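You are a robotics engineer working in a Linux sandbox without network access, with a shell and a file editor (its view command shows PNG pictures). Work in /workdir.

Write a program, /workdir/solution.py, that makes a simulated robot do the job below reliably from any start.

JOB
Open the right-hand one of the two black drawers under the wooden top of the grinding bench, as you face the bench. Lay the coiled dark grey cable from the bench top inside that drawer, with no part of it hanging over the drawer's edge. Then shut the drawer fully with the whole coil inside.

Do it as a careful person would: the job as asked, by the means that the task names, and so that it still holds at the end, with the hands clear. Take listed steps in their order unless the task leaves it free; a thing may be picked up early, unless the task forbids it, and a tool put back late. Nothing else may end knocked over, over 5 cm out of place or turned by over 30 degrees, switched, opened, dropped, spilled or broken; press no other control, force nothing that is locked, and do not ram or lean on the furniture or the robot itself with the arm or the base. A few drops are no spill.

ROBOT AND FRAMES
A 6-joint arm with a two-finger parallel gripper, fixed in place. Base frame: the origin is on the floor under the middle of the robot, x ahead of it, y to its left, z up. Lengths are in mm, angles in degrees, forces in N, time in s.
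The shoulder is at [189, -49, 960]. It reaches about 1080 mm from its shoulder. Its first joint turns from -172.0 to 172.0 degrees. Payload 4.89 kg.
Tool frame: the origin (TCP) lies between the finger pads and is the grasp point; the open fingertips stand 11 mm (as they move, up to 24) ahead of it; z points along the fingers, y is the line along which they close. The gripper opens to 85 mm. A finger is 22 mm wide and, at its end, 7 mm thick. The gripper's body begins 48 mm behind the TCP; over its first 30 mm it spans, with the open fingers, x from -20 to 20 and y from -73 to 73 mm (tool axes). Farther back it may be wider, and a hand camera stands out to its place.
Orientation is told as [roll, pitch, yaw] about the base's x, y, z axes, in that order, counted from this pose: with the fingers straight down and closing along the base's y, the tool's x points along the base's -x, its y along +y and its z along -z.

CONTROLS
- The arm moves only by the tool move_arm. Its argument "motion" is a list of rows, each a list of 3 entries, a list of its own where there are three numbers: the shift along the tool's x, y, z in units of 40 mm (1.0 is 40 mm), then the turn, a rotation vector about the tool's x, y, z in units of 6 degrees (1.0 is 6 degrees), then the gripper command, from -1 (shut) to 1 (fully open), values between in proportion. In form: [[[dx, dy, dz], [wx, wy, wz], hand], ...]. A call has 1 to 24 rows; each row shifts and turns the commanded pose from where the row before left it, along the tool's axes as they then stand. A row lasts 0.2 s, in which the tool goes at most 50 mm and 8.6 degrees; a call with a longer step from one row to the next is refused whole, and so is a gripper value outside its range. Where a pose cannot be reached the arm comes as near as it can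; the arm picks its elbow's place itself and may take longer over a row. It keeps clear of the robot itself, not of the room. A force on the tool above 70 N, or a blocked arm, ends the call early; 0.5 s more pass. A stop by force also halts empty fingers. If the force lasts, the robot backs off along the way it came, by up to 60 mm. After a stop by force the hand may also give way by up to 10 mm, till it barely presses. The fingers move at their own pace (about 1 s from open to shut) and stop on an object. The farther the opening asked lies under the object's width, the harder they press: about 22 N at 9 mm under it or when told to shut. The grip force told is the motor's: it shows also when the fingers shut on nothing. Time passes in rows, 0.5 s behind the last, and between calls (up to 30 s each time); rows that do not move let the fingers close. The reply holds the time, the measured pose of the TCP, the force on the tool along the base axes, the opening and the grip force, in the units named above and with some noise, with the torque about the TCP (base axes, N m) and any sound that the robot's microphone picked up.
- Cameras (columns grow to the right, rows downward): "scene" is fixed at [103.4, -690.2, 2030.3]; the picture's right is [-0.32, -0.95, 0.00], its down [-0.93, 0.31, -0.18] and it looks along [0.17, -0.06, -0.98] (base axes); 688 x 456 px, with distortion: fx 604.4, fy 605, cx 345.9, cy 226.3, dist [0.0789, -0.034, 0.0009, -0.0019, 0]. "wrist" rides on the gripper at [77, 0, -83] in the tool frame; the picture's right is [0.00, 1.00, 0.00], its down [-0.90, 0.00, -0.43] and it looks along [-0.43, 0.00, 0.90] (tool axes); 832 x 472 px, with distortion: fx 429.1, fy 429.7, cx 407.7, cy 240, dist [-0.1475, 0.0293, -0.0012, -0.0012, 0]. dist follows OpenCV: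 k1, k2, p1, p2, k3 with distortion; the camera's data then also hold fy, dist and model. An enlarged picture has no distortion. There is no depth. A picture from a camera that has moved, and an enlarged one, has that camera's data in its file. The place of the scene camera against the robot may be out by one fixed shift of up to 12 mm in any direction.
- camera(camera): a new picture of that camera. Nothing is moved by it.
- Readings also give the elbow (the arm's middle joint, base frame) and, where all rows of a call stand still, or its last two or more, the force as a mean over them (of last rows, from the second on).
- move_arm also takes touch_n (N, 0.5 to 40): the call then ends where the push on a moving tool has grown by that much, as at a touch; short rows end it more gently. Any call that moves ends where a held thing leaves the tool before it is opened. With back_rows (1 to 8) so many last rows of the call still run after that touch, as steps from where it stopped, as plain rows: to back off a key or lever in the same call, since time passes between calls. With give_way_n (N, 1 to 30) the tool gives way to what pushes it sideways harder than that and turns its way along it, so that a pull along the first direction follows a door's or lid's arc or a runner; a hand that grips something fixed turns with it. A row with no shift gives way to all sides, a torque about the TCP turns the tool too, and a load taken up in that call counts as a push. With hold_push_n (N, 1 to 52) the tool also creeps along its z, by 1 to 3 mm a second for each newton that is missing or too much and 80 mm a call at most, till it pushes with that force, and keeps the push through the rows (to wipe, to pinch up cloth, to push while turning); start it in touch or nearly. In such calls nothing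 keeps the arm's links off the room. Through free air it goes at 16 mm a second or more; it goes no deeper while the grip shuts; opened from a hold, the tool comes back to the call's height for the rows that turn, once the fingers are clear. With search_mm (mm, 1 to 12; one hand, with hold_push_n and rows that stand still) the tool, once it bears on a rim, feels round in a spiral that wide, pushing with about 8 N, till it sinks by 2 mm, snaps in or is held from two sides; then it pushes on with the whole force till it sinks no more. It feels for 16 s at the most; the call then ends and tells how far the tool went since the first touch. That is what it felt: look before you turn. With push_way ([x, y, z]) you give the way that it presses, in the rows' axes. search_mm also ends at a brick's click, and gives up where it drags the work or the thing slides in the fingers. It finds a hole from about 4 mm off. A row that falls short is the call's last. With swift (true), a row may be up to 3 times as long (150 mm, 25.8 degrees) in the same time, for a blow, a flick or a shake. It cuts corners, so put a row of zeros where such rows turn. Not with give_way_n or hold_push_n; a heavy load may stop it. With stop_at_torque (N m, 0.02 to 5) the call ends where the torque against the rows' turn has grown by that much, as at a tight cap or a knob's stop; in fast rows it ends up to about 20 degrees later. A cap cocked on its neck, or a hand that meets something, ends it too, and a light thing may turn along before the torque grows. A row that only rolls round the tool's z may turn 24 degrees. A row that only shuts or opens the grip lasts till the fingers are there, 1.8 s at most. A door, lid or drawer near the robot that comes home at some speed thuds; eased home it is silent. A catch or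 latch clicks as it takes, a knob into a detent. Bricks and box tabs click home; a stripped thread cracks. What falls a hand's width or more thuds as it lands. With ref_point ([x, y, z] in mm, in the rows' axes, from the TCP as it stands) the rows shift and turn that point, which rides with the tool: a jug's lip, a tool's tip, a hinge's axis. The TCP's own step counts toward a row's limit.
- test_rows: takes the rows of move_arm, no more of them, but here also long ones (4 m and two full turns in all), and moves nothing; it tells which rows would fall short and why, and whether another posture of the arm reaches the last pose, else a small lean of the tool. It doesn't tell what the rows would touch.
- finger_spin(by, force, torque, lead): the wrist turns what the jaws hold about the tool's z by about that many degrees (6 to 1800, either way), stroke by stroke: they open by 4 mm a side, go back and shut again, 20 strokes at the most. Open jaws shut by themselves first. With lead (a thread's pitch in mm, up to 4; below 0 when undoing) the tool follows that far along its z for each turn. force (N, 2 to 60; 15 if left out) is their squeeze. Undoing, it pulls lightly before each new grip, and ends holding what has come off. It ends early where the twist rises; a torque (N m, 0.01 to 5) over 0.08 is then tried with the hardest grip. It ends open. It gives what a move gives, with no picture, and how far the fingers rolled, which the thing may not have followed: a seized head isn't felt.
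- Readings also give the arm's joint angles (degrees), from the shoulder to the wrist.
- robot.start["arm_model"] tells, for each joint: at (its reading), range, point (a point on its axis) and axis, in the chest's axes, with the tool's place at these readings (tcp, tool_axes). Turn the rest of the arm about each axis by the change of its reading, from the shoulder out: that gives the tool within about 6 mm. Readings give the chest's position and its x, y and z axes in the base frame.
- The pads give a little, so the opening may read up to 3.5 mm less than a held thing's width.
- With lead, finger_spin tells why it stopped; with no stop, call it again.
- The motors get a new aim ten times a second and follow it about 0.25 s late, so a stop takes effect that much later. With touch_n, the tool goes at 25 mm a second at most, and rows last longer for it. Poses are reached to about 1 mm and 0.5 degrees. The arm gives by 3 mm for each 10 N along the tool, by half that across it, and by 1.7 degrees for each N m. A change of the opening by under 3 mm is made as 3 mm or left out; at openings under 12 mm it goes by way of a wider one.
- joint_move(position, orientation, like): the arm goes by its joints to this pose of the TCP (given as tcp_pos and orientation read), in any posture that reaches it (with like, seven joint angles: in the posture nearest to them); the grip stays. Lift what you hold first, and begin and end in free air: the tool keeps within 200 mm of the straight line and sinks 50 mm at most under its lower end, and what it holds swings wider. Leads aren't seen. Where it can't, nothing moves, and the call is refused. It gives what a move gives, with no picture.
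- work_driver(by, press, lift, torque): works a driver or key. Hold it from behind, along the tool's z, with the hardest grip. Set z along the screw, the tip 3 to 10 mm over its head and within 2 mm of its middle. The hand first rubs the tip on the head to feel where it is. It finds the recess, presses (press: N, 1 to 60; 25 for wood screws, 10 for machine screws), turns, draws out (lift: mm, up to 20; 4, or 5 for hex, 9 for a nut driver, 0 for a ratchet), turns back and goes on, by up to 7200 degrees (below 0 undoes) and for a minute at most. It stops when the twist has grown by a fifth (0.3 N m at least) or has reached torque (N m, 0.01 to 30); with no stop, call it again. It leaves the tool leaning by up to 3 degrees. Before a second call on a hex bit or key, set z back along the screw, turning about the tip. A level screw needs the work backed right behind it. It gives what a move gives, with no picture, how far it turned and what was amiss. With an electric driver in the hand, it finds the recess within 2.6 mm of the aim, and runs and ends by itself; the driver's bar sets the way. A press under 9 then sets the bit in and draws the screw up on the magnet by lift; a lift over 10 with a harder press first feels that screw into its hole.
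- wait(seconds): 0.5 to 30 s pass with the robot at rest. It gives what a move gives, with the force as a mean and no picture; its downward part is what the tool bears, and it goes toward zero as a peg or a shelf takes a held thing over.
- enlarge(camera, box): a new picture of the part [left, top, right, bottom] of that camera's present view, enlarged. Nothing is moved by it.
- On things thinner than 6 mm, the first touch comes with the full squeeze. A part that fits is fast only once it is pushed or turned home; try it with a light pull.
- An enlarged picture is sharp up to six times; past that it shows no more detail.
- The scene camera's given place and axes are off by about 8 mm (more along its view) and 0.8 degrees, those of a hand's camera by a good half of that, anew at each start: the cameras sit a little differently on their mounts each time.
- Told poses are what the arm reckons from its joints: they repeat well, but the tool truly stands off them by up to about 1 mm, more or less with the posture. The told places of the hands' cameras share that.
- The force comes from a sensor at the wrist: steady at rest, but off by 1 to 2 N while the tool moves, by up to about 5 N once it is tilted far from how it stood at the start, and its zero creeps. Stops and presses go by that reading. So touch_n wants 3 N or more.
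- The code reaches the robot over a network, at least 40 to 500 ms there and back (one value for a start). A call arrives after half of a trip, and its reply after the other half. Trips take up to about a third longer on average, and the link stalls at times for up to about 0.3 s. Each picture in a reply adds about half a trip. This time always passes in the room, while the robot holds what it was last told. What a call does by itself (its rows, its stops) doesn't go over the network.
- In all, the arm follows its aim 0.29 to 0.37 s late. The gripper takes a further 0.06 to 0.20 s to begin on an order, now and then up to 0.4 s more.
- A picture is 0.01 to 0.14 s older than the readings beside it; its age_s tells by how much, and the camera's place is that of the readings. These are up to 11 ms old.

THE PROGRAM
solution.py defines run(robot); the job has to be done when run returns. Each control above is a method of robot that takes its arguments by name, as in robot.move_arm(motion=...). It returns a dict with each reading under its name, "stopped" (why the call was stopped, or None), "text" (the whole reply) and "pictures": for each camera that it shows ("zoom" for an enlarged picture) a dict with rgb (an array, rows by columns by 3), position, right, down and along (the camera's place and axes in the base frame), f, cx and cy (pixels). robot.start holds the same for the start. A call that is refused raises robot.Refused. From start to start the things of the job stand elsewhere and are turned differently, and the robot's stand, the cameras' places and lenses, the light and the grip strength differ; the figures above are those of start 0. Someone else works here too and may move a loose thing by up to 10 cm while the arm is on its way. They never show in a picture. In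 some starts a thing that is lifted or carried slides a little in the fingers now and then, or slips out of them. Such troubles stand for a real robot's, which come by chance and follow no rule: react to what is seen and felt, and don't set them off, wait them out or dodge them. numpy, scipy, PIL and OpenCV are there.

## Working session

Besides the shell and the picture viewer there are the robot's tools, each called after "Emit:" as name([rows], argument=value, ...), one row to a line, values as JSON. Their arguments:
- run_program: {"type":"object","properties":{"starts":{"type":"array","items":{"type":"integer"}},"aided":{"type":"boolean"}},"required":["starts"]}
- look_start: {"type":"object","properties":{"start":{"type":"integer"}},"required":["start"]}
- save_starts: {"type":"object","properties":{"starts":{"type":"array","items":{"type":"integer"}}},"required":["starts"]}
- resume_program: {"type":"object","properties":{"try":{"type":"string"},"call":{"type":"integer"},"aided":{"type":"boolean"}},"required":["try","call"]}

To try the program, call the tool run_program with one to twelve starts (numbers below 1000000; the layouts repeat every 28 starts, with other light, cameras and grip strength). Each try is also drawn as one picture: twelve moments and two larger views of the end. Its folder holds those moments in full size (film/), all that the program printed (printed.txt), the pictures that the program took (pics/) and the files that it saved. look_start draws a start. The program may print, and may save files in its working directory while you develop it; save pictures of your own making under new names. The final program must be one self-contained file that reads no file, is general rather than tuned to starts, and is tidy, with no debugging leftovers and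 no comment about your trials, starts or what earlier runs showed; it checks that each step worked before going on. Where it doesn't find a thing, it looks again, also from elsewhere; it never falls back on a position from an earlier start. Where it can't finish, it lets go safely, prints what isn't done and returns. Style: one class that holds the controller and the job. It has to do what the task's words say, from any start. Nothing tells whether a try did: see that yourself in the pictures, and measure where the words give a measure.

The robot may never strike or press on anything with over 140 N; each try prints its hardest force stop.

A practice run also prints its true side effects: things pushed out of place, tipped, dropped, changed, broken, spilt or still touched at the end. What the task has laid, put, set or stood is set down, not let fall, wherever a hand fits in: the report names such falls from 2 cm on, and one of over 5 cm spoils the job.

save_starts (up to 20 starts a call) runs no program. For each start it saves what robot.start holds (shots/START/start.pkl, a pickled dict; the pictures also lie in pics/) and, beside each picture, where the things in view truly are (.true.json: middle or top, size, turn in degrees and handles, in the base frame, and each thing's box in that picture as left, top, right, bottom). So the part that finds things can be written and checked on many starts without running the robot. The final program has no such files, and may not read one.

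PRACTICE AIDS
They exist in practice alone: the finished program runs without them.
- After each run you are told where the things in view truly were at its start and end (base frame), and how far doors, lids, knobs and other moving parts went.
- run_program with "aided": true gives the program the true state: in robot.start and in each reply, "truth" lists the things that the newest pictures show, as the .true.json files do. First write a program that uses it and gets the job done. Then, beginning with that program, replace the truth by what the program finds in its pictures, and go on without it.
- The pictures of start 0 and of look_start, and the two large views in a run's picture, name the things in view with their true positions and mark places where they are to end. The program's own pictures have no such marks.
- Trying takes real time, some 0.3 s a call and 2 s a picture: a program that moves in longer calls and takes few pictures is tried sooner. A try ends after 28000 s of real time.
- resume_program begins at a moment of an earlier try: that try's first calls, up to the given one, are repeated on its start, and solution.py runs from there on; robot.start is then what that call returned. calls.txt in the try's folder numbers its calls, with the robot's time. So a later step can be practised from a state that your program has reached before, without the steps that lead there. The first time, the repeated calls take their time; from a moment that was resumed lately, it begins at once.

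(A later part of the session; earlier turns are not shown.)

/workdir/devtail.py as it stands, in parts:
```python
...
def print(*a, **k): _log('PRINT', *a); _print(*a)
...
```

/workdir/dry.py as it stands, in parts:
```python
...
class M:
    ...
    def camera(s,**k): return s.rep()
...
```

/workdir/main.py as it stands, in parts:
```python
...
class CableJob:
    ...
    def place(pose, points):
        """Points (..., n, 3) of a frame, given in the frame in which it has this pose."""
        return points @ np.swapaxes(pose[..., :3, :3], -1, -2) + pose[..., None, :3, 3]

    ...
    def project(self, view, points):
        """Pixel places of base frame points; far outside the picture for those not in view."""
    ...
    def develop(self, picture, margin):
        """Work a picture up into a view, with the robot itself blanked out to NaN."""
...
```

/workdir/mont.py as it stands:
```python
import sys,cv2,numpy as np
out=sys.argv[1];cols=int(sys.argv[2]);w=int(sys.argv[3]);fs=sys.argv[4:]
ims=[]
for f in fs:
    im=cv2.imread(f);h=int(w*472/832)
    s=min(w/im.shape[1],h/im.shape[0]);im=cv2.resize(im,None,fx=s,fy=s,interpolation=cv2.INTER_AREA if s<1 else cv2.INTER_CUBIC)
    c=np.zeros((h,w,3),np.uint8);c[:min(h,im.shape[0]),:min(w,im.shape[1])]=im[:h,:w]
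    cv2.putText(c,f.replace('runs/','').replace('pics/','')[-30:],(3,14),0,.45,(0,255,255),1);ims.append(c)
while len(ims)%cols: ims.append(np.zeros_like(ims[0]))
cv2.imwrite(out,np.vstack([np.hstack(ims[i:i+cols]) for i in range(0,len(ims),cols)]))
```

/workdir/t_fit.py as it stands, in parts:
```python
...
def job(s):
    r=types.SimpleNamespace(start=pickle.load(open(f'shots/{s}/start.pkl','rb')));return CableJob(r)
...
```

```bash
cd /workdir; for s in 42 47; do echo "--- $s"; cut -c1-230 runs/018_start$s/log.txt | sed -n 24,62p | grep -v "refine_bench(\[NS, NS.*arr\|look_at"; done; cat summ.py; python3 summ.py 018; cat t_fit.py
```

```text
--- 42
#8 t23 move_arm 1  p[312.9 -24.6 878.8] F[2.  1.7 1.1] op 85.2 gf 0.0 q[-102   60   90  222   37   68]
#9 t27 move_arm 12  p[ 690.  -140.1  967.6] F[2.4 2.  0.7] op 85.2 gf 0.0 q[-114   56   55  157   69   36]
#10 t31 move_arm 19  p[ 205.8 -123.9 1322.4] F[ 0.3  0.1 -0.1] op 85.2 gf 0.1 q[-86  27  31  64  91 -37]
#11 camera {'camera': 'wrist'}
  = search_bench([NS, NS, NS]) -> 147.28  [2.5s] travel 0.0
#12 t38 move_arm 13  p[ 295.7 -135.4  957.3] F[1.3 0.9 0.4] op 85.2 gf 0.1 q[-97  20 109 157  72 -40]
#13 camera {'camera': 'wrist'}
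  = refine_bench([NS, NS], [[223.9  36.  748. ]], [20, 12, 8, 4, 3, 2]) -> 12.91  [0.0s] travel 0.0
  = find_handle(NS) -> [325.6   9.  798. ]  [0.0s] travel 0.0
#14 t40 move_arm 8  p[ 229.  -110.4 1242.1] F[1.5 0.8 0.6] op 85.2 gf 0.1 q[-99   5  98 147  48 -34]
#15 camera {'camera': 'wrist'}
  = drawer_legs([290.00, 165.00, 135.00, 100.00, 60.00, 270.00, 255.00, 240.00]) -> [[[78.  0.  1.  0.], 106.07], [[78.  0.  1.  0.], 165.00]]  [0.6s] travel 0.0
#16 t44 move_arm 8  p[ 292.7  -34.  1163.6] F[1.8 1.9 1.6] op 36.0 gf 0.1 q[-98  31  95 206  44  24]
#17 t47 move_arm 10  p[334.3 -32.6 882.1] F[-0.9 -2.4  6.4] op 43.7 gf 1.9 q[-101   62   89  227   37   72] STOP stopped in row 10: the force on the tool passed its limit at 89 N (the
  ! feel_front: RuntimeError the arm was held up on its way
  ! survey: RuntimeError the arm was held up on its way
PRINT Trouble while trying to find the drawer: the arm was held up on its way.
  = let_go() -> None  [0.0s] travel 0.0
  = search_bench([NS, NS]) -> 90.73  [1.6s] travel 0.0
#18 t51 move_arm 1  p[353.  -21.2 881.3] F[1.2 1.8 1.5] op 85.2 gf 0.0 q[-101   62   89  227   36   71]
#19 t53 move_arm 4  p[478.3 -86.6 906.9] F[1.6 1.5 1. ] op 85.2 gf 0.0 q[-110   54   89  204   37   73]
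#20 t56 move_arm 12  p[ 495.8   -9.9 1195. ] F[ 1.9  1.4 -0.2] op 85.2 gf 0.0 q[-98  39  46 119  74   8]
#21 t59 move_arm 10  p[ 201.7 -119.6 1318.6] F[ 0.5  0.2 -0.1] op 85.2 gf 0.0 q[-81  23  36  66  92 -34]
#22 camera {'camera': 'wrist'}
  = search_bench([NS, NS, NS]) -> 146.47  [2.6s] travel 0.0
#23 t65 move_arm 13  p[ 294.9 -136.7  956.6] F[1.5 1.  0.4] op 85.2 gf 0.0 q[-97  20 109 158  72 -40]
#24 camera {'camera': 'wrist'}
  = refine_bench([NS, NS], [[223.8  34.  748. ]], [20, 12, 8, 4, 3, 2]) -> 9.99  [0.0s] travel 0.0
  = find_handle(NS) -> [292.2   8.  798. ]  [0.0s] travel 0.0
#25 t68 move_arm 9  p[ 151.2 -189.1 1249.7] F[1.6 1.1 0.7] op 85.2 gf 0.0 q[-98 -13 114 151  55 -27]
#26 camera {'camera': 'wrist'}
--- 47
  = search_bench([NS, NS]) -> 71.52  [1.6s] travel 0.0
#9 t21 move_arm 1  p[327.1 -22.1 882. ] F[0.2 2.8 0.9] op 85.0 gf 0.1 q[-98  63  81 216  38  68]
#10 t24 move_arm 2  p[382.3 -42.8 915.8] F[-0.1  3.4  0.7] op 85.0 gf 0.1 q[-101   57   82  205   41   61]
#11 t29 move_arm 20  p[ 207.3 -181.6 1288.7] F[-0.5  1.2  0.3] op 85.0 gf 0.0 q[-88  16  54  82  86 -38]
#12 camera {'camera': 'wrist'}
  = search_bench([NS, NS, NS]) -> 140.83  [2.4s] travel 0.0
#13 t35 move_arm 12  p[329.2 -99.7 935.7] F[-0.6  1.6  0.5] op 85.0 gf 0.1 q[-96  36  84 142  66 -46]
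#14 camera {'camera': 'wrist'}
  = refine_bench([NS, NS], [[224.9  74.  806.2]], [20, 12, 8, 4, 3, 2]) -> 18.75  [0.0s] travel 0.0
  = find_handle(NS) -> [334.1  14.5 798. ]  [0.0s] travel 0.0
#15 t38 move_arm 10  p[ 229.7 -193.3 1252.7] F[0.1 2.8 0.6] op 85.0 gf 0.1 q[-103    1   99  141   44  -40]
#16 camera {'camera': 'wrist'}
  = drawer_legs([290.00, 165.00, 135.00, 100.00, 60.00, 270.00, 255.00, 240.00]) -> [[[78.  0.  1.  0.], 103.57], [[78.  0.  1.  0.], 290.00]]  [0.3s] travel 0.0
#17 t41 move_arm 6  p[ 291.5  -86.7 1149. ] F[-0.4  3.1  1.2] op 36.4 gf 0.1 q[-99  26  94 176  40   7]
#18 t43 move_arm 10  p[329.3 -47.  809.7] F[0.7 2.8 0.8] op 36.4 gf 0.1 q[-99  70  81 220  38  74]
#19 t48 move_arm 23 {'touch_n': 5} p[329.7  13.1 796.3] F[-0.1  1.6  0.3] op 36.4 gf 0.1 q[-94  75  68 215  42  76] STOP stopped in row 18: the force on the tool changed by as much as was ask
#20 t49 move_arm 5  p[328.8 -46.7 809.6] F[0.3 3.5 0.6] op 36.4 gf 0.0 q[-99  69  81 220  38  73]
  = feel_front() -> None  [0.5s] travel 0.0
  = survey() -> None  [5.3s] travel 0.0
  = drawer_legs([290.00, 165.00, 135.00, 100.00, 60.00, 270.00, 255.00, 240.00]) -> [[[78.  0.  1.  0.], 103.57], [[78.  0.  1.  0.], 290.00]]  [0.3s] travel 0.0
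#21 t50 move_arm 1  p[328.9 -46.6 809.3] F[0.2 3.3 0.8] op 36.4 gf 0.1 q[-99  69  81 220  38  73]
#22 t53 move_arm 10 {'touch_n': 8} p[329.3   0.3 799.4] F[0.1 2.5 0.8] op 36.4 gf 0.0 q[-96  74  72 217  41  75]
#23 t56 move_arm 1  p[329.3   0.2 798.9] F[0.8 3.  1. ] op 11.2 gf 28.6 q[-96  74  72 217  41  76]
  = take_drawer([78.  0.  1.  0.]) -> None  [0.0s] travel 0.0
#24 t59 move_arm 13 {'touch_n': 40} p[329.  -21.7 798.8] F[2.4 7.8 1.3] op 11.2 gf 29.0 q[-97  72  76 219  40  75]
#25 t61 move_arm 3 {'touch_n': 25} p[329.2 -50.4 798.7] F[1.3 7.4 0.9] op 11.2 gf 28.6 q[-99  70  81 221  38  74]
#26 t63 move_arm 6 {'touch_n': 25} p[ 329.4 -101.4  799. ] F[1.3 6.5 0.1] op 11.2 gf 28.9 q[-103   68   90  225   34   71]
  = slide_drawer([78.  0.  1.  0.], 103.57) -> None  [0.0s] travel 103.6
#27 t66 move_arm 7 {'touch_n': 25} p[ 329.1 -163.7  799. ] F[ 1.6  6.9 -3. ] op 11.2 gf 28.8 q[-109   65   99  228   29   66]
#28 t70 move_arm 7 {'touch_n': 25} p[ 329.1 -225.6  799.1] F[ 1.7  6.5 -5.9] op 11.2 gf 29.1 q[-115   63  107  227   23   59]
#29 t73 move_arm 7 {'touch_n': 25} p[ 329.2 -287.8  799.3] F[ 1.1  7.  -7.6] op 11.2 gf 29.2 q[-122   60  116  221   18   47]
  = slide_drawer([78.  0.  1.  0.], 290.00) -> None  [0.0s] travel 290.0
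#30 t75 move_arm 1  p[ 329.2 -287.8  799.3] F[0.3 3.1 1.1] op 35.7 gf 0.1 q[-122   60  116  222   18   47]
#31 t76 move_arm 4  p[ 328.8 -336.8  813. ] F[0.3 3.3 0.9] op 35.7 gf 0.2 q[-128   54  124  207   14   30]
  = leave_drawer() -> None  [0.0s] travel 290.0
import sys,glob,pickle,re,numpy as np
from t_fit import true_bench
np.set_printoptions(suppress=True,precision=1,linewidth=170)
def err(B,s):
    E=np.linalg.inv(true_bench(s))@B;h=(E@[329,6,798,1])[:2]-[329,6];return f'{np.degrees(np.arctan2(E[1,0],E[0,0])):5.1f}deg {h[0]:4.0f} {h[1]:4.0f}'
for run in sorted(sum((glob.glob(f'runs/{a}*') for a in sys.argv[1:]),[]),key=lambda r:(r[:8],int(r.split('start')[1]))):
    s=int(run.split('start')[1]);S=pickle.load(open(run+'/states.pkl','rb'));L=open(run+'/log.txt').read()
    F=np.array([[float(x) for x in m.split()] for m in re.findall(r' F\[([^\]]*)\]',L)])
    gf=max(map(float,re.findall(r' gf ([\d.]+)',L)))
    hs=re.findall(r"find_handle\(NS\) -> (\[.*?\])",L);hs=[" ".join(h.split()[-2] for h in hs)]
    print(f'{s:4d} L{s%28:<2d} fit',err(S[min(4,len(S)-1)]['bench'],s),'| end',err(S[-1]['bench'],s),f"z {S[-1]['handle'][2]:.0f} | tri {hs[-1] if hs else None} Fmax {np.linalg.norm(F,axis=1).max():.0f} gf {gf:.0f} limit {L.count('its limit')} exc {L.count('  ! ')}")
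  29 L1  fit   0.4deg   -2   -5 | end   0.4deg   -2    0 z 799 | tri 798. -0.5 -0.5 Fmax 9 gf 44 limit 0 exc 0
  31 L3  fit   1.0deg   -7    4 | end   1.0deg   -7    1 z 799 | tri 798. Fmax 7 gf 24 limit 0 exc 14
  33 L5  fit   0.5deg   -0   -3 | end   0.5deg   -0    2 z 799 | tri 798. 0.5 0.5 Fmax 9 gf 30 limit 0 exc 0
  38 L10 fit   0.3deg    7   -5 | end   0.3deg    7    1 z 798 | tri 798. -0.5 0. Fmax 11 gf 39 limit 0 exc 0
  42 L14 fit  -0.8deg   -0    5 | end  -0.3deg   -0    1 z 798 | tri 798. 798. 798. 9.5 9.5 Fmax 10 gf 42 limit 2 exc 4
  45 L17 fit  -1.1deg    3   -5 | end  -1.1deg    3    1 z 798 | tri 798. -0.5 0. Fmax 10 gf 26 limit 0 exc 0
  47 L19 fit   0.1deg    3    6 | end  -0.0deg    3    2 z 798 | tri 798. 798. 10. 9.5 Fmax 10 gf 29 limit 1 exc 2
  48 L20 fit   0.6deg   -2   -0 | end   0.6deg   -2    2 z 798 | tri 798. Fmax 7 gf 38 limit 0 exc 20
  50 L22 fit  -0.2deg    0   -0 | end  -0.2deg    0    1 z 799 | tri 798. 3.5 3.5 Fmax 8 gf 42 limit 0 exc 0
  51 L23 fit   0.4deg    2    1 | end   0.4deg    2    1 z 798 | tri 798. 6. 5.5 Fmax 12 gf 32 limit 0 exc 0
  54 L26 fit  -0.3deg   -6   -9 | end  -0.3deg   -6    1 z 798 | tri 798. -3.5 -3.5 Fmax 11 gf 27 limit 0 exc 0
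  56 L0  fit   0.1deg   -2   -0 | end   0.1deg   -2    1 z 799 | tri 798. 3. 4. Fmax 10 gf 28 limit 0 exc 0
import pickle,time,sys,types,numpy as np,cv2
from cam import truth
from main import CableJob
def job(s):
    r=types.SimpleNamespace(start=pickle.load(open(f'shots/{s}/start.pkl','rb')));return CableJob(r)
def true_bench(s):
    h,rt,out,c=truth(s%28);B=np.eye(4);B[:3,0]=rt;B[:3,1]=-out;B[:3,3]=h-329*rt+6*out;B[2,3]=0;return B
if __name__=='__main__':
    t=time.time();ims=[]
    for s in range(int(sys.argv[1]),100,int(sys.argv[2])):
        J=job(s);P=J.robot.start['pictures'];V=[J.develop(P['scene'],35),J.develop(P['wrist'],5)]
        m=J.search_bench(V);E=np.linalg.inv(true_bench(s))@J.bench;e=J.place(E,J.HANDLE[None])[0]-J.HANDLE;a=np.degrees(np.arctan2(E[1,0],E[0,0]))
        if abs(a)>2 or abs(e[0])>40 or abs(e[1])>30 or m<35: print(s,'m %.0f ang %.1f'%(m,a),e[:2].round(),flush=True)
    print(time.time()-t)
```

```bash
cd /workdir; python3 mont.py viz/a.png 2 830 runs/018_start42/pics/00[2-9]_wrist.png runs/018_start47/pics/00[3-6]_wrist.png; ls runs/018_start42/pics | head -20; grep -n "" runs/018_start48/calls.txt | sed -n 50,60p | cut -c1-200
```

```text
000_scene.json
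000_scene.png
000_wrist.json
000_wrist.png
003_wrist.json
003_wrist.png
006_wrist.json
006_wrist.png
008_wrist.json
008_wrist.png
015_wrist.json
015_wrist.png
018_wrist.json
018_wrist.png
020_wrist.json
020_wrist.png
030_wrist.json
030_wrist.png
033_wrist.json
033_wrist.png
50:50 109.9 s camera
51:51 112.7 s move_arm
52:52 112.9 s camera
53:53 116.5 s move_arm
54:54 116.6 s camera
55:55 122.5 s move_arm
56:56 122.7 s camera
57:57 125.9 s move_arm
58:58 126.1 s camera
59:59 128.3 s move_arm
60:60 128.5 s camera
```

View /workdir/viz/a.png

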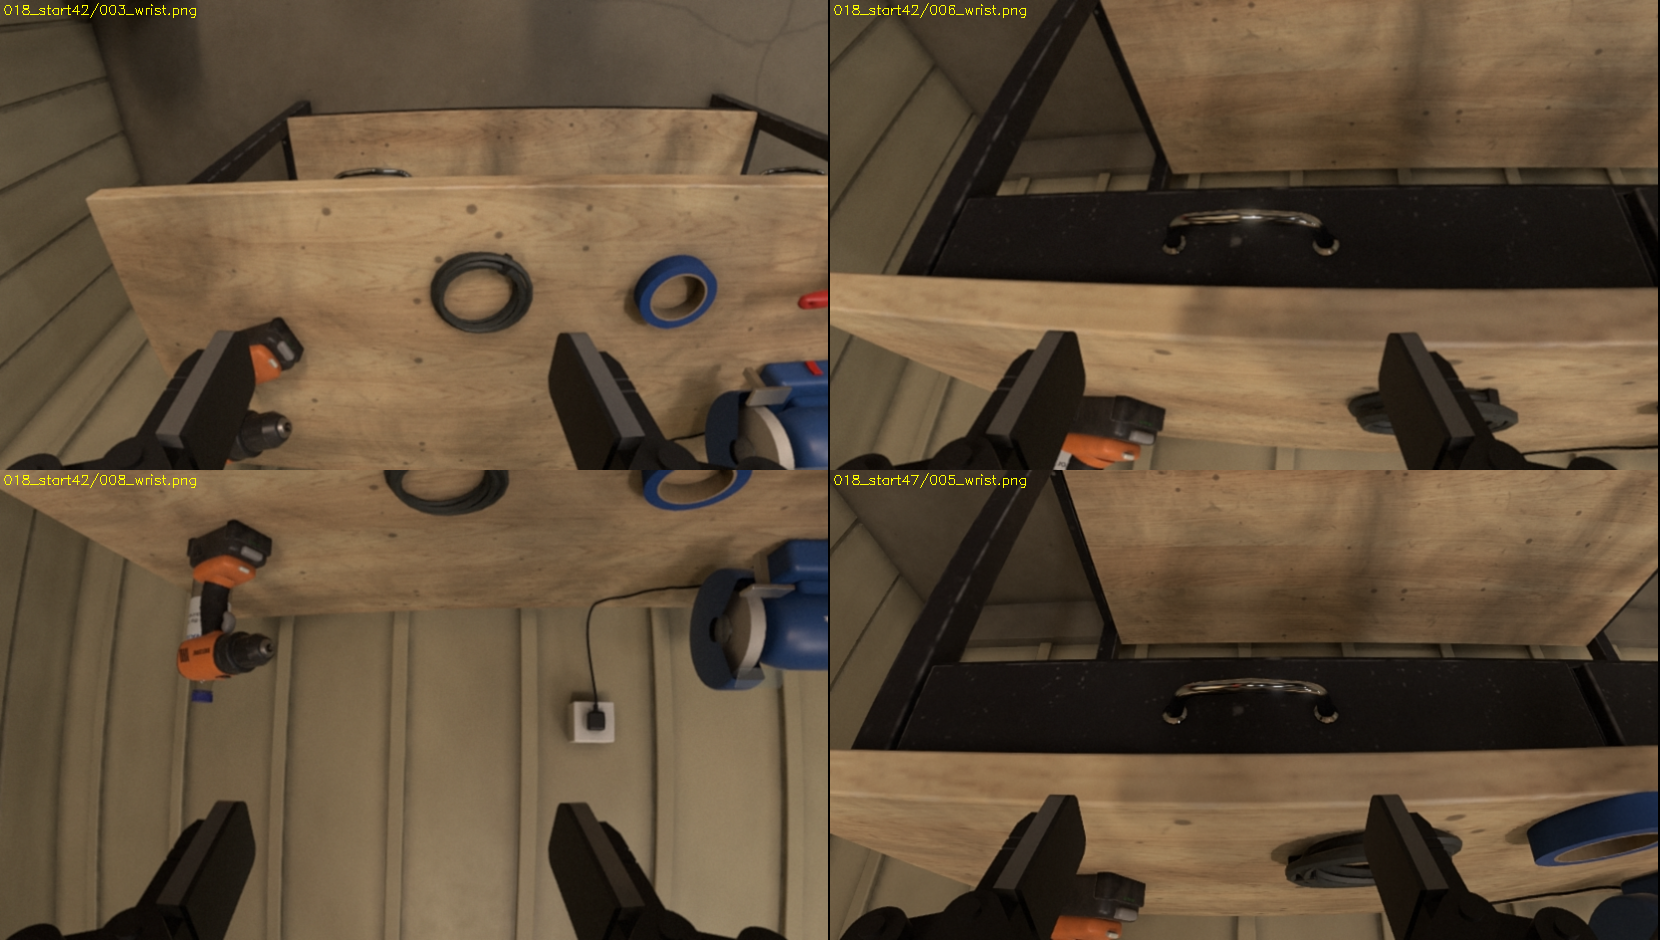

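```bash
cd /workdir; ls runs/018_start48/film runs/018_start48/pics | tr '\n' ' '; cat runs/018_start48/printed.txt; sed -n 38,48p runs/018_start48/calls.txt; python3 mont.py viz/a.png 2 830 $(ls runs/018_start48/film/* | sed -n 3,5p) runs/018_start48/pics/04[0-2]_wrist.png
```

```text
runs/018_start48/film: 00_0s.png 01_25s.png 02_36s.png 03_57s.png 04_69s.png 05_90s.png 06_101s.png 07_123s.png 08_141s.png 09_168s.png 10_189s.png 11_214s.png  runs/018_start48/pics: 000_scene.json 000_scene.png 000_wrist.json 000_wrist.png 002_wrist.json 002_wrist.png 005_wrist.json 005_wrist.png 007_wrist.json 007_wrist.png 035_wrist.json 035_wrist.png 038_wrist.json 038_wrist.png 040_wrist.json 040_wrist.png 043_wrist.json 043_wrist.png 049_wrist.json 049_wrist.png 061_wrist.json 061_wrist.png 064_wrist.json 064_wrist.png 066_wrist.json 066_wrist.png 068_wrist.json 068_wrist.png 071_wrist.json 071_wrist.png 073_wrist.json 073_wrist.png 076_wrist.json 076_wrist.png 078_wrist.json 078_wrist.png 081_wrist.json 081_wrist.png 083_wrist.json 083_wrist.png 086_wrist.json 086_wrist.png 088_wrist.json 088_wrist.png 090_wrist.json 090_wrist.png 093_wrist.json 093_wrist.png 095_wrist.json 095_wrist.png 098_wrist.json 098_wrist.png 100_wrist.json 100_wrist.png 102_wrist.json 102_wrist.png 105_wrist.json 105_wrist.png 107_wrist.json 107_wrist.png 110_wrist.json 110_wrist.png 112_wrist.json 112_wrist.png 114_wrist.json 114_wrist.png 117_wrist.json 117_wrist.png 119_wrist.json 119_wrist.png 121_wrist.json 121_wrist.png 124_wrist.json 124_wrist.png 126_wrist.json 126_wrist.png 128_wrist.json 128_wrist.png 131_wrist.json 131_wrist.png Trouble while trying to lay the coil in it: the coil did not get down to the drawer's floor.
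Trouble while trying to lay the coil in it: no grip on the coil is in reach and clear of other things.
Trouble while trying to lay the coil in it: no grip on the coil is in reach and clear of other things.
Trouble while trying to lay the coil in it: no grip on the coil is in reach and clear of other things.
Trouble while trying to lay the coil in it: no grip on the coil is in reach and clear of other things.
Trouble while trying to lay the coil in it: no grip on the coil is in reach and clear of other things.
Trouble while trying to lay the coil in it: no grip on the coil is in reach and clear of other things.
Not done: lay the coil in it, shut it.
38 86.5 s move_arm
39 90.5 s move_arm
40 92.1 s move_arm
41 96.0 s move_arm
42 97.4 s move_arm
43 99.1 s move_arm
44 101.3 s move_arm
45 103.9 s move_arm
46 104.1 s camera
47 107.3 s move_arm
48 107.5 s camera
```

View /workdir/viz/a.png

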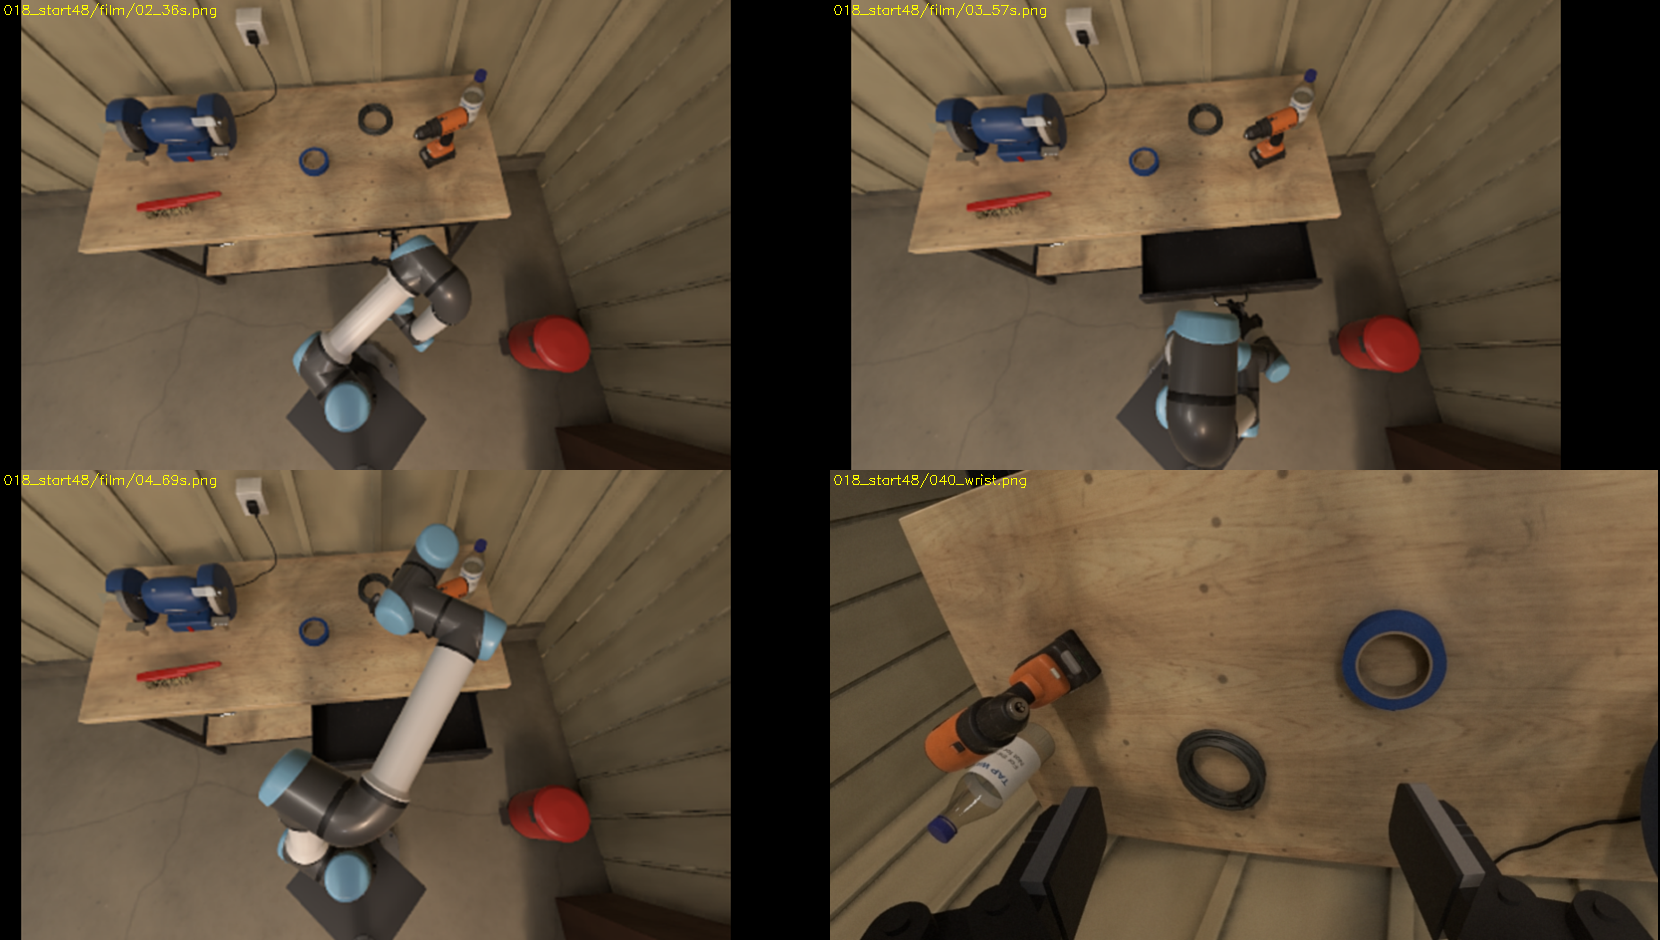

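```bash
cd /workdir; cat > solution.py <<'E'
def run(robot):
    print({k: robot.start[k] for k in ('tcp_pos','orientation','ft_force','moment','opening')})
    robot.camera(camera='wrist'); robot.camera(camera='scene')
    r = robot.wait(seconds=1); print(r['text'])
E
```

```text
(no output)
```

Emit:
resume_program(try="018_start48", call=41)

```text
start 48: the program ran to its end; ended at 98 s after 3 calls; force stops 0; side effects: thin lead is still touched; picture: runs/019_start48/film.png
truly, at the start (base frame, mm): right grinding bench drawer middle [719.0, 396.0, 778.0], slid to 0.0 (shut 0.0, open 415.0); coiled grey lead middle [875.0, 596.0, 911.0], turned 70.0 degrees
truly, at the end (base frame, mm): right grinding bench drawer middle [516.0, 192.0, 778.0], slid to 287.8 (shut 0.0, open 415.0); coiled grey lead middle [568.0, 150.0, 788.0], turned 36.0 degrees
truly, parts that move: right grinding bench drawer slides from 0 (shut) to 415 (open) mm: 0 at the start, 0 to 287.9 on the way, 287.8 at the end
{'tcp_pos': [521.5, 125.0, 833.2], 'orientation': [-0.3, 32.1, 105.6], 'ft_force': [-0.6, 0.0, -3.4], 'moment': [-0.13, 0.1, 0.02], 'opening': 22.1}
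time_s: 98.3
tcp_pos: [521.5, 124.8, 833.4]
orientation: [0.0, 32.2, 105.8]
ft_force: [-0.9, 0.3, -3.4]
mean force: [-0.77, 0.15, -3.37]
moment: [-0.16, 0.07, 0.05]
opening: 22.1
grasp_force: 37.5
joint angles: [14.5, 20.6, 0.0, 124.3, 145.7, 122.1, -91.5]
elbow: [203.0, 44.1, 1357.9]
chest position: [0.1, -0.1, 960.1]
chest axes: [[1.0, 0.0, -0.0001], [0.0, 1.0, 0.0], [0.0001, 0.0, 1.0]]
```

```bash
cd /workdir; ls runs/019_start48/pics runs/019_start48/film | tr '\n' ' '; python3 mont.py viz/a.png 2 830 runs/019_start48/pics/*.png $(ls runs/019_start48/film/*.png | tail -2) runs/018_start48/pics/049_wrist.png
```

```text
runs/019_start48/film: 00_0s.png 01_10s.png 02_25s.png 03_31s.png 04_45s.png 05_50s.png 06_63s.png 07_69s.png 08_83s.png 09_90s.png 10_96s.png 11_98s.png  runs/019_start48/pics: 057_wrist.json 057_wrist.png 058_scene.json 058_scene.png 
```

View /workdir/viz/a.png

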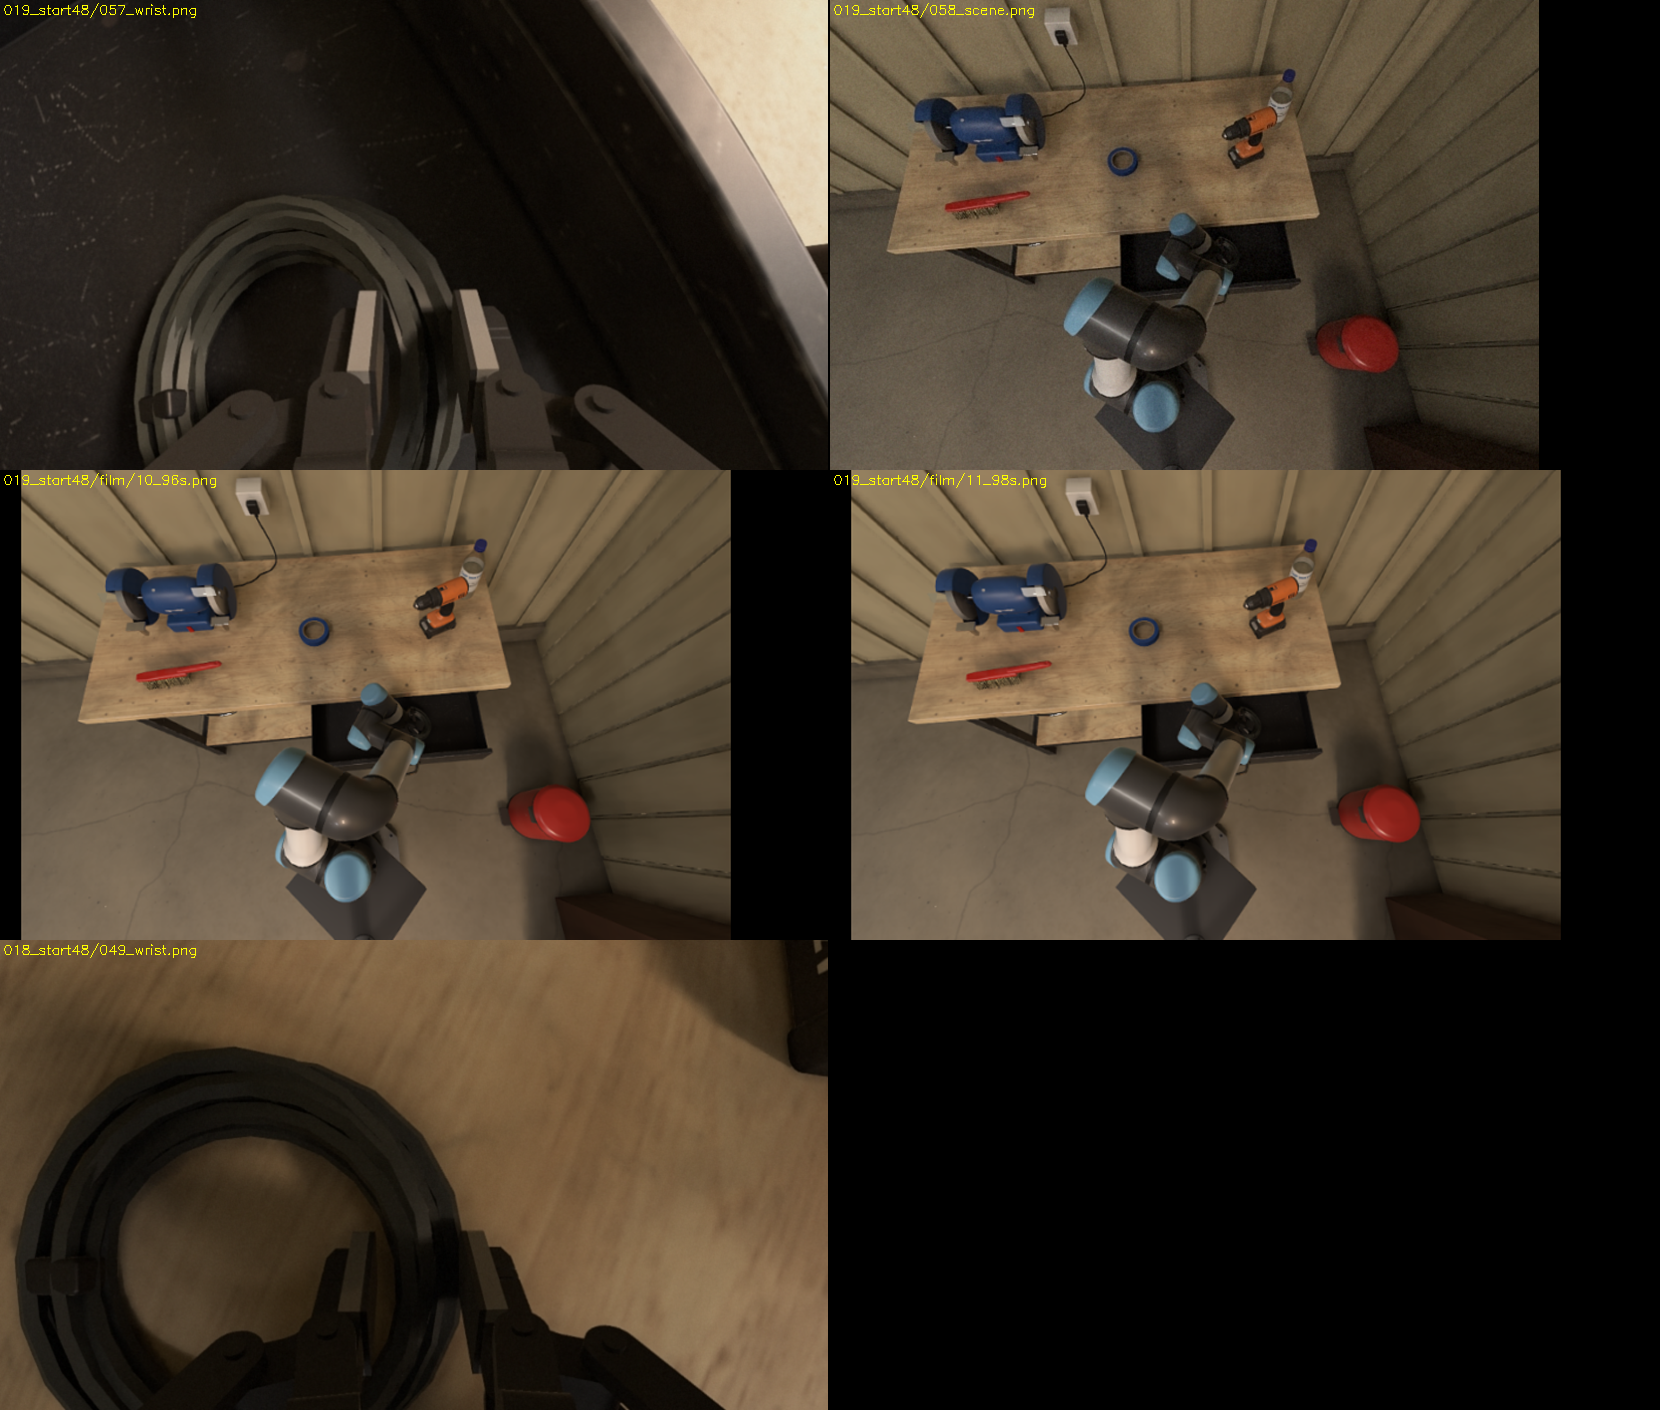

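```bash
cd /workdir; cat > gstat.py <<'E'
import sys,glob,re
for run in sorted(sum((glob.glob(f'runs/{a}*') for a in sys.argv[1:]),[]),key=lambda r:(r[:8],int(r.split('start')[1]))):
    L=open(run+'/log.txt').read().split('\n')
    for i,l in enumerate(L):
        if '= hover_over_coil' in l:
            g=re.search(r'grip \[(.*?)\]',l).group(1).split();dz=re.search(r'drop \[(.*?)\]',l).group(1).split()[2]
            out=[]
            for m in L[i+1:]:
                if 'hover_over' in m or 'look_at' in m: break
                r=re.search(r' p\[(.*?)\] F\[(.*?)\] op ([\d.]+) gf ([\d.]+)',m)
                if r: out.append(f"{r[1].split()[2]}/{r[2].split()[2]}/{r[3]}"+('*' if 'STOP' in m else ''))
            print(run[5:],'tilt',g[2],'plan',dz,' '.join(out[1:11]))
E
python3 gstat.py 017 018
```

```text
017_start0 tilt 8. plan 773.3 921.6/1.8/52.9* 926.4/0./52.9 926.7/0.4/26.6 996.1/-3.1/26.6 999.4/-2.8/26.6 897.4/-3.1/26.6 782.8/0.8/26.6 774.3/-0.4/26.6* 774.6/0.2/42.5 999.5/-0.2/42.5
017_start4 tilt 0. plan 772.9 919.4/1.2/52.6* 924.4/0.5/52.6 924.9/1.5/21.6 994.5/-3.3/21.6 1000.2/-3.3/21.6 898.2/-3.1/21.6 780.2/-3.2/21.6 772.3/-1.9/21.2* 772.4/0.2/42.5 1000./-0.1/42.5
017_start5 tilt 0. plan 773.4 920.7/1.7/52.1* 926.1/0./52.1 926.8/3.8/26.2 994.5/-3.6/26.2 999.4/-3.3/26.2 898.3/-3.1/26.2 780./-2.9/26.2 773.8/-2.1/26.2* 773.8/0.5/42.6 999.6/0.4/42.6
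017_start9 tilt 0. plan 772.2 920.2/1./52.1* 925.8/-0.6/52.1 927.3/3.5/29.3 995.1/-4./27.0 999.7/-3.6/27.0 896.7/-3.3/27.0 779.5/-3./27.0 775./-2.1/27.0* 775.3/0.1/42.6 999.6/-0.7/42.6
017_start11 tilt 0. plan 772.1 920.6/1.3/52.3* 925.7/-0.3/52.1 926.6/2.1/22.8 994.7/-4.1/22.3 999.4/-3.3/22.3 896.1/-3.2/22.3 779.1/-3.1/21.6 773.6/-3./21.6* 773.1/0./42.0 999.2/-0.4/42.0
017_start12 tilt 32. plan 773.9 923.4/-0.7/52.4* 928./-1.2/52.4 928.9/-0.2/26.4 996.5/-4.7/26.4 999.9/-4./26.4 898.8/-3.5/26.4 782.1/-3.5/26.4 775.8/-3.5/26.4* 776.1/0.3/41.6 1000.3/-0.4/41.6
017_start13 tilt 24. plan 775.5 923.8/1.9/52.4* 928.7/-0.2/52.4 929.5/0.3/21.9 996.7/-4.3/21.6 999.8/-4.8/21.6 900.6/-3.6/21.6 784.5/-3.8/21.6 776.5/-2.4/21.6* 776.7/-0.4/42.0 1000.2/-0.9/42.0
017_start15 tilt 32. plan 775.5 922.9/1.2/52.5* 928./-0.1/52.5 928.3/0.4/26.4 997.5/-3.3/26.4 999.7/-4.2/26.4 900.3/-4./26.4 784./-4.2/26.4 775.6/-3.6/26.4* 775.7/-0.4/41.6 999.4/-0.5/41.6
017_start18 tilt 0. plan 773.7 921./1.7/52.2* 925.1/-0.1/52.2 926.9/2.6/25.9 994.2/-3.7/25.2 999.6/-3.7/25.2 898.4/-3.3/25.2 781.9/-1.5/25.2 773.9/-2.3/25.2* 773.8/0.1/41.4 1000.1/-0.3/41.4
017_start20 tilt 48. plan 772.4 923.2/2.6/51.6* 928./1.1/51.6 928.3/1.8/22.0 994.6/-2.8/22.0 999.7/-2.4/22.0 897.2/-2.1/22.0 780.9/-2./22.0 774.9/-1.5/21.6* 774.9/0.8/42.0 1000.4/0.2/42.0
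017_start21 tilt 0. plan 774.2 920.6/1.4/52.4* 925.9/-0.3/52.4 927.2/2.5/25.7 995.4/-3.4/25.7 999.8/-3.2/25.7 898.9/-3./25.7 781.5/-3.1/25.7 774.2/-2.3/25.7* 774.2/0./41.5 1000.2/0.2/41.9
017_start23 tilt 40. plan 774.8 923.4/0.1/52.4* 927.9/-1.2/52.4 928.9/1.3/25.2 996.2/-3.8/21.6 999.7/-5.5/21.6 900./-5.4/21.6 788.2/-5.3/21.6* 789./-1.8/42.0 1000.2/-2.6/42.0 1000./-2.7/85.1
018_start29 tilt 16. plan 774.7 922.7/0.6/52.4* 927.4/0.2/52.4 928.6/5.9/22.0 996.6/-3.6/22.0 1000.4/-3.2/21.6 899.8/-2.8/21.6 782.9/-3./21.6 775.6/-1.9/21.6* 775.6/0.1/42.0 1000.3/-0.2/42.0
018_start31 tilt 16. plan 774.8 922.8/0.7/52.4* 927.2/-0.3/52.4 928.8/3.7/23.2 927.3/-0.4/52.1 996.4/-0.4/52.1 997./-0.7/85.3 1221.6/-0.6/85.3
018_start31 tilt 16. plan 774.8 922.5/0.8/52.1* 927.4/-0.6/52.1 929./5.1/28.4 929.1/-0.1/52.1 997.1/-0.8/52.1 997.1/-0.8/84.8 1206.9/-0.8/84.8 1222.7/-0.3/84.8
018_start31 tilt 24. plan 775.1 922.9/0.8/52.1* 928.3/-0.5/52.1 929.6/3.1/21.6 927.7/0.3/52.1 997.7/-0.8/52.1 997.7/-0.7/85.3 1222.6/-0.8/85.3
018_start31 tilt 24. plan 775.1 922.8/1.2/52.1* 927.7/-0.2/52.1 929.9/3.1/25.7 929.9/-0.7/52.1 996.8/-0.8/52.1 997.7/-0.6/85.3 1222.3/-0.2/85.3
018_start31 tilt 24. plan 775.1 931.7/-0.4/52.1* 997.4/-0.1/52.1 997.4/-0.3/85.3 1214.1/-0.3/85.3 1222.2/-0.5/85.3
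018_start31 tilt 24. plan 775.1 923./0.2/52.4* 928.2/-0.6/52.1 931.6/3.9/24.0 931.6/-0.1/52.4 998.2/-0.1/52.4 998./0./85.3 1223.4/-0.6/85.3
018_start31 tilt 24. plan 775.1 932.2/-0.2/52.4* 998.6/-0.3/52.4
018_start33 tilt 0. plan 772.2 921.1/1.1/51.9* 926.3/-0.6/51.9 927.4/3.4/26.5 994.8/-4.1/26.5 1000.4/-3.8/26.0 897.6/-2.8/26.0 779.5/-2.9/26.0 774.5/-2./26.0* 774.5/-0.1/42.4 1000.5/-0.3/42.4
018_start38 tilt 16. plan 775. 922.9/0.8/52.4* 927.9/-0.8/52.4 928.8/2.3/26.4 996.8/-4.1/26.4 999.7/-3.3/26.4 900.4/-3.3/26.4 783.4/-2.6/26.4 775.6/-1.8/26.4* 775.9/0.3/41.7 1000.4/0./41.7
018_start42 tilt 0. plan 772.6 919.9/1./52.3* 925.2/-0.3/52.3 925.7/1.5/26.9 994.7/-3.5/26.9 1000./-3.7/26.9 897.2/-3.5/26.9 779.8/-3.1/26.9 772.8/-1.8/26.9* 772.8/0.7/42.0 999.4/0./42.0
018_start45 tilt 0. plan 772.6 920.7/1.5/52.1* 925.3/0.3/52.4 925.7/4./26.2 994.4/-3.4/25.8 1000./-3.3/25.8 897.7/-2.6/25.8 780.4/-3.2/25.8 772.8/-2.5/25.8* 772.6/0.8/42.6 1000.1/-0.7/42.6
018_start47 tilt 0. plan 772.3 920.1/1./52.5* 925.1/0.2/52.5 926.2/2.1/22.0 995.8/-3.2/21.7 1001.6/-2.7/21.7 897.8/-3.3/21.7 779.7/-2.9/21.7 773.4/-1.9/21.7* 773./0.3/41.6 1000.1/0./41.6
018_start48 tilt 32. plan 774.4 923.6/0.9/52.0* 928.7/-0.6/52.0 929.9/2.9/26.5 997.2/-3.3/22.4 1000.3/-3.2/22.4 899.2/-2.6/22.4 833.2/-3.4/22.1* 833.5/0.1/42.5 833.5/0.1/85.3 1023.2/-0.3/85.3
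018_start50 tilt 0. plan 773.7 920.7/0.9/52.4* 926./0.1/52.4 926.3/1.2/21.7 995.7/-3.7/21.7 1000.1/-3.7/21.7 898.5/-2.9/21.7 781.5/-3.3/21.7 773.2/-1.3/21.7* 773.3/0.3/42.4 999.7/0.1/42.4
018_start51 tilt 32. plan 774.4 923.5/0.6/52.1* 929./-0.6/52.1 929.5/5.8/23.2 997.3/-4.1/22.7 998.7/-2.3/22.7 898.8/-2.7/22.7 782.5/-2.4/22.7 776.7/-0.9/22.7* 776.8/0.7/42.1 999.3/0.1/42.1
018_start54 tilt 8. plan 773.7 921.4/1.6/52.4* 926.4/0.2/52.4 926.8/1.1/23.6 995.8/-3.5/22.9 999.4/-3./22.9 898.5/-3.2/22.9 781.8/-3.1/22.9 774.2/-1.4/22.9* 774.2/0.5/42.5 999.7/-0.2/42.5
018_start56 tilt 8. plan 774.1 922.3/1.6/52.5* 927./-0.3/52.5 927.7/0.4/26.9 995.8/-3.9/26.9 999.5/-3.1/26.9 898.6/-3./26.9 782.3/-2.5/26.9 774.4/-1.5/26.9* 774.4/0.6/42.4 999.4/-0.8/42.4
```

```bash
cd /workdir; python3 - <<'E'
import cv2,numpy as np,json
from t_fit import job
ims=[]
for s in [0,1,2,3,31,48,33,51,56,82,98,77]:
    J=job(s);p=J.robot.start['pictures']['wrist'];im=np.ascontiguousarray(p['rgb'][...,::-1]);v=J.develop(p,5)
    print(s,np.round(J.camera_mount[:3,3],1),np.round(J.camera_mount[:3,2],3),im.shape,round(v.f),J.reading['opening'])
    im=cv2.resize(im,None,fx=2,fy=2,interpolation=cv2.INTER_CUBIC)
    h=J.reading['opening']/2
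    for sd in(-1,1):
        P=np.array([[11,sd*(h+7),-20],[11,sd*(h+7),11],[11,sd*h,11],[-11,sd*h,11],[-11,sd*h,-25]],float)
        u,w=J.project(v,J.place(J.aim,P));cv2.polylines(im,[np.int32(np.c_[u,w]*2+.5)],False,(0,255,0),1)
    H,W=im.shape[:2];ims.append(cv2.resize(im[H-400:,200:W-200],(830,262)))
cv2.imwrite('viz/a.png',np.vstack([np.hstack(ims[i:i+2]) for i in range(0,12,2)]))
E
```

```text
0 [ 77.   -0.  -82.9] [-0.429 -0.     0.903] (472, 832, 3) 429 85.3
1 [ 77.1  -0.1 -83.2] [-0.43   0.     0.903] (472, 832, 3) 429 85.1
2 [ 76.5   0.2 -83.4] [-0.431 -0.001  0.903] (472, 832, 3) 429 85.1
3 [ 76.7  -0.4 -83.2] [-0.431  0.001  0.902] (472, 832, 3) 429 85.2
31 [ 76.9   0.3 -82.9] [-0.43   0.001  0.903] (472, 832, 3) 429 85.3
48 [ 77.1   0.  -83. ] [-0.43   0.001  0.903] (472, 832, 3) 429 85.3
33 [ 77.1   0.  -83.1] [-0.431 -0.     0.902] (472, 832, 3) 429 85.3
51 [ 76.9   0.1 -83.2] [-0.429 -0.001  0.903] (472, 832, 3) 429 85.3
56 [ 77.2  -0.2 -82.9] [-0.43  -0.001  0.903] (472, 832, 3) 429 85.1
82 [ 77.    0.1 -83.2] [-0.43   0.002  0.903] (472, 832, 3) 429 85.2
98 [ 76.9  -0.5 -82.9] [-0.429  0.001  0.903] (472, 832, 3) 429 85.0
77 [ 77.2   0.3 -83.1] [-0.431 -0.001  0.903] (472, 832, 3) 429 85.1
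```

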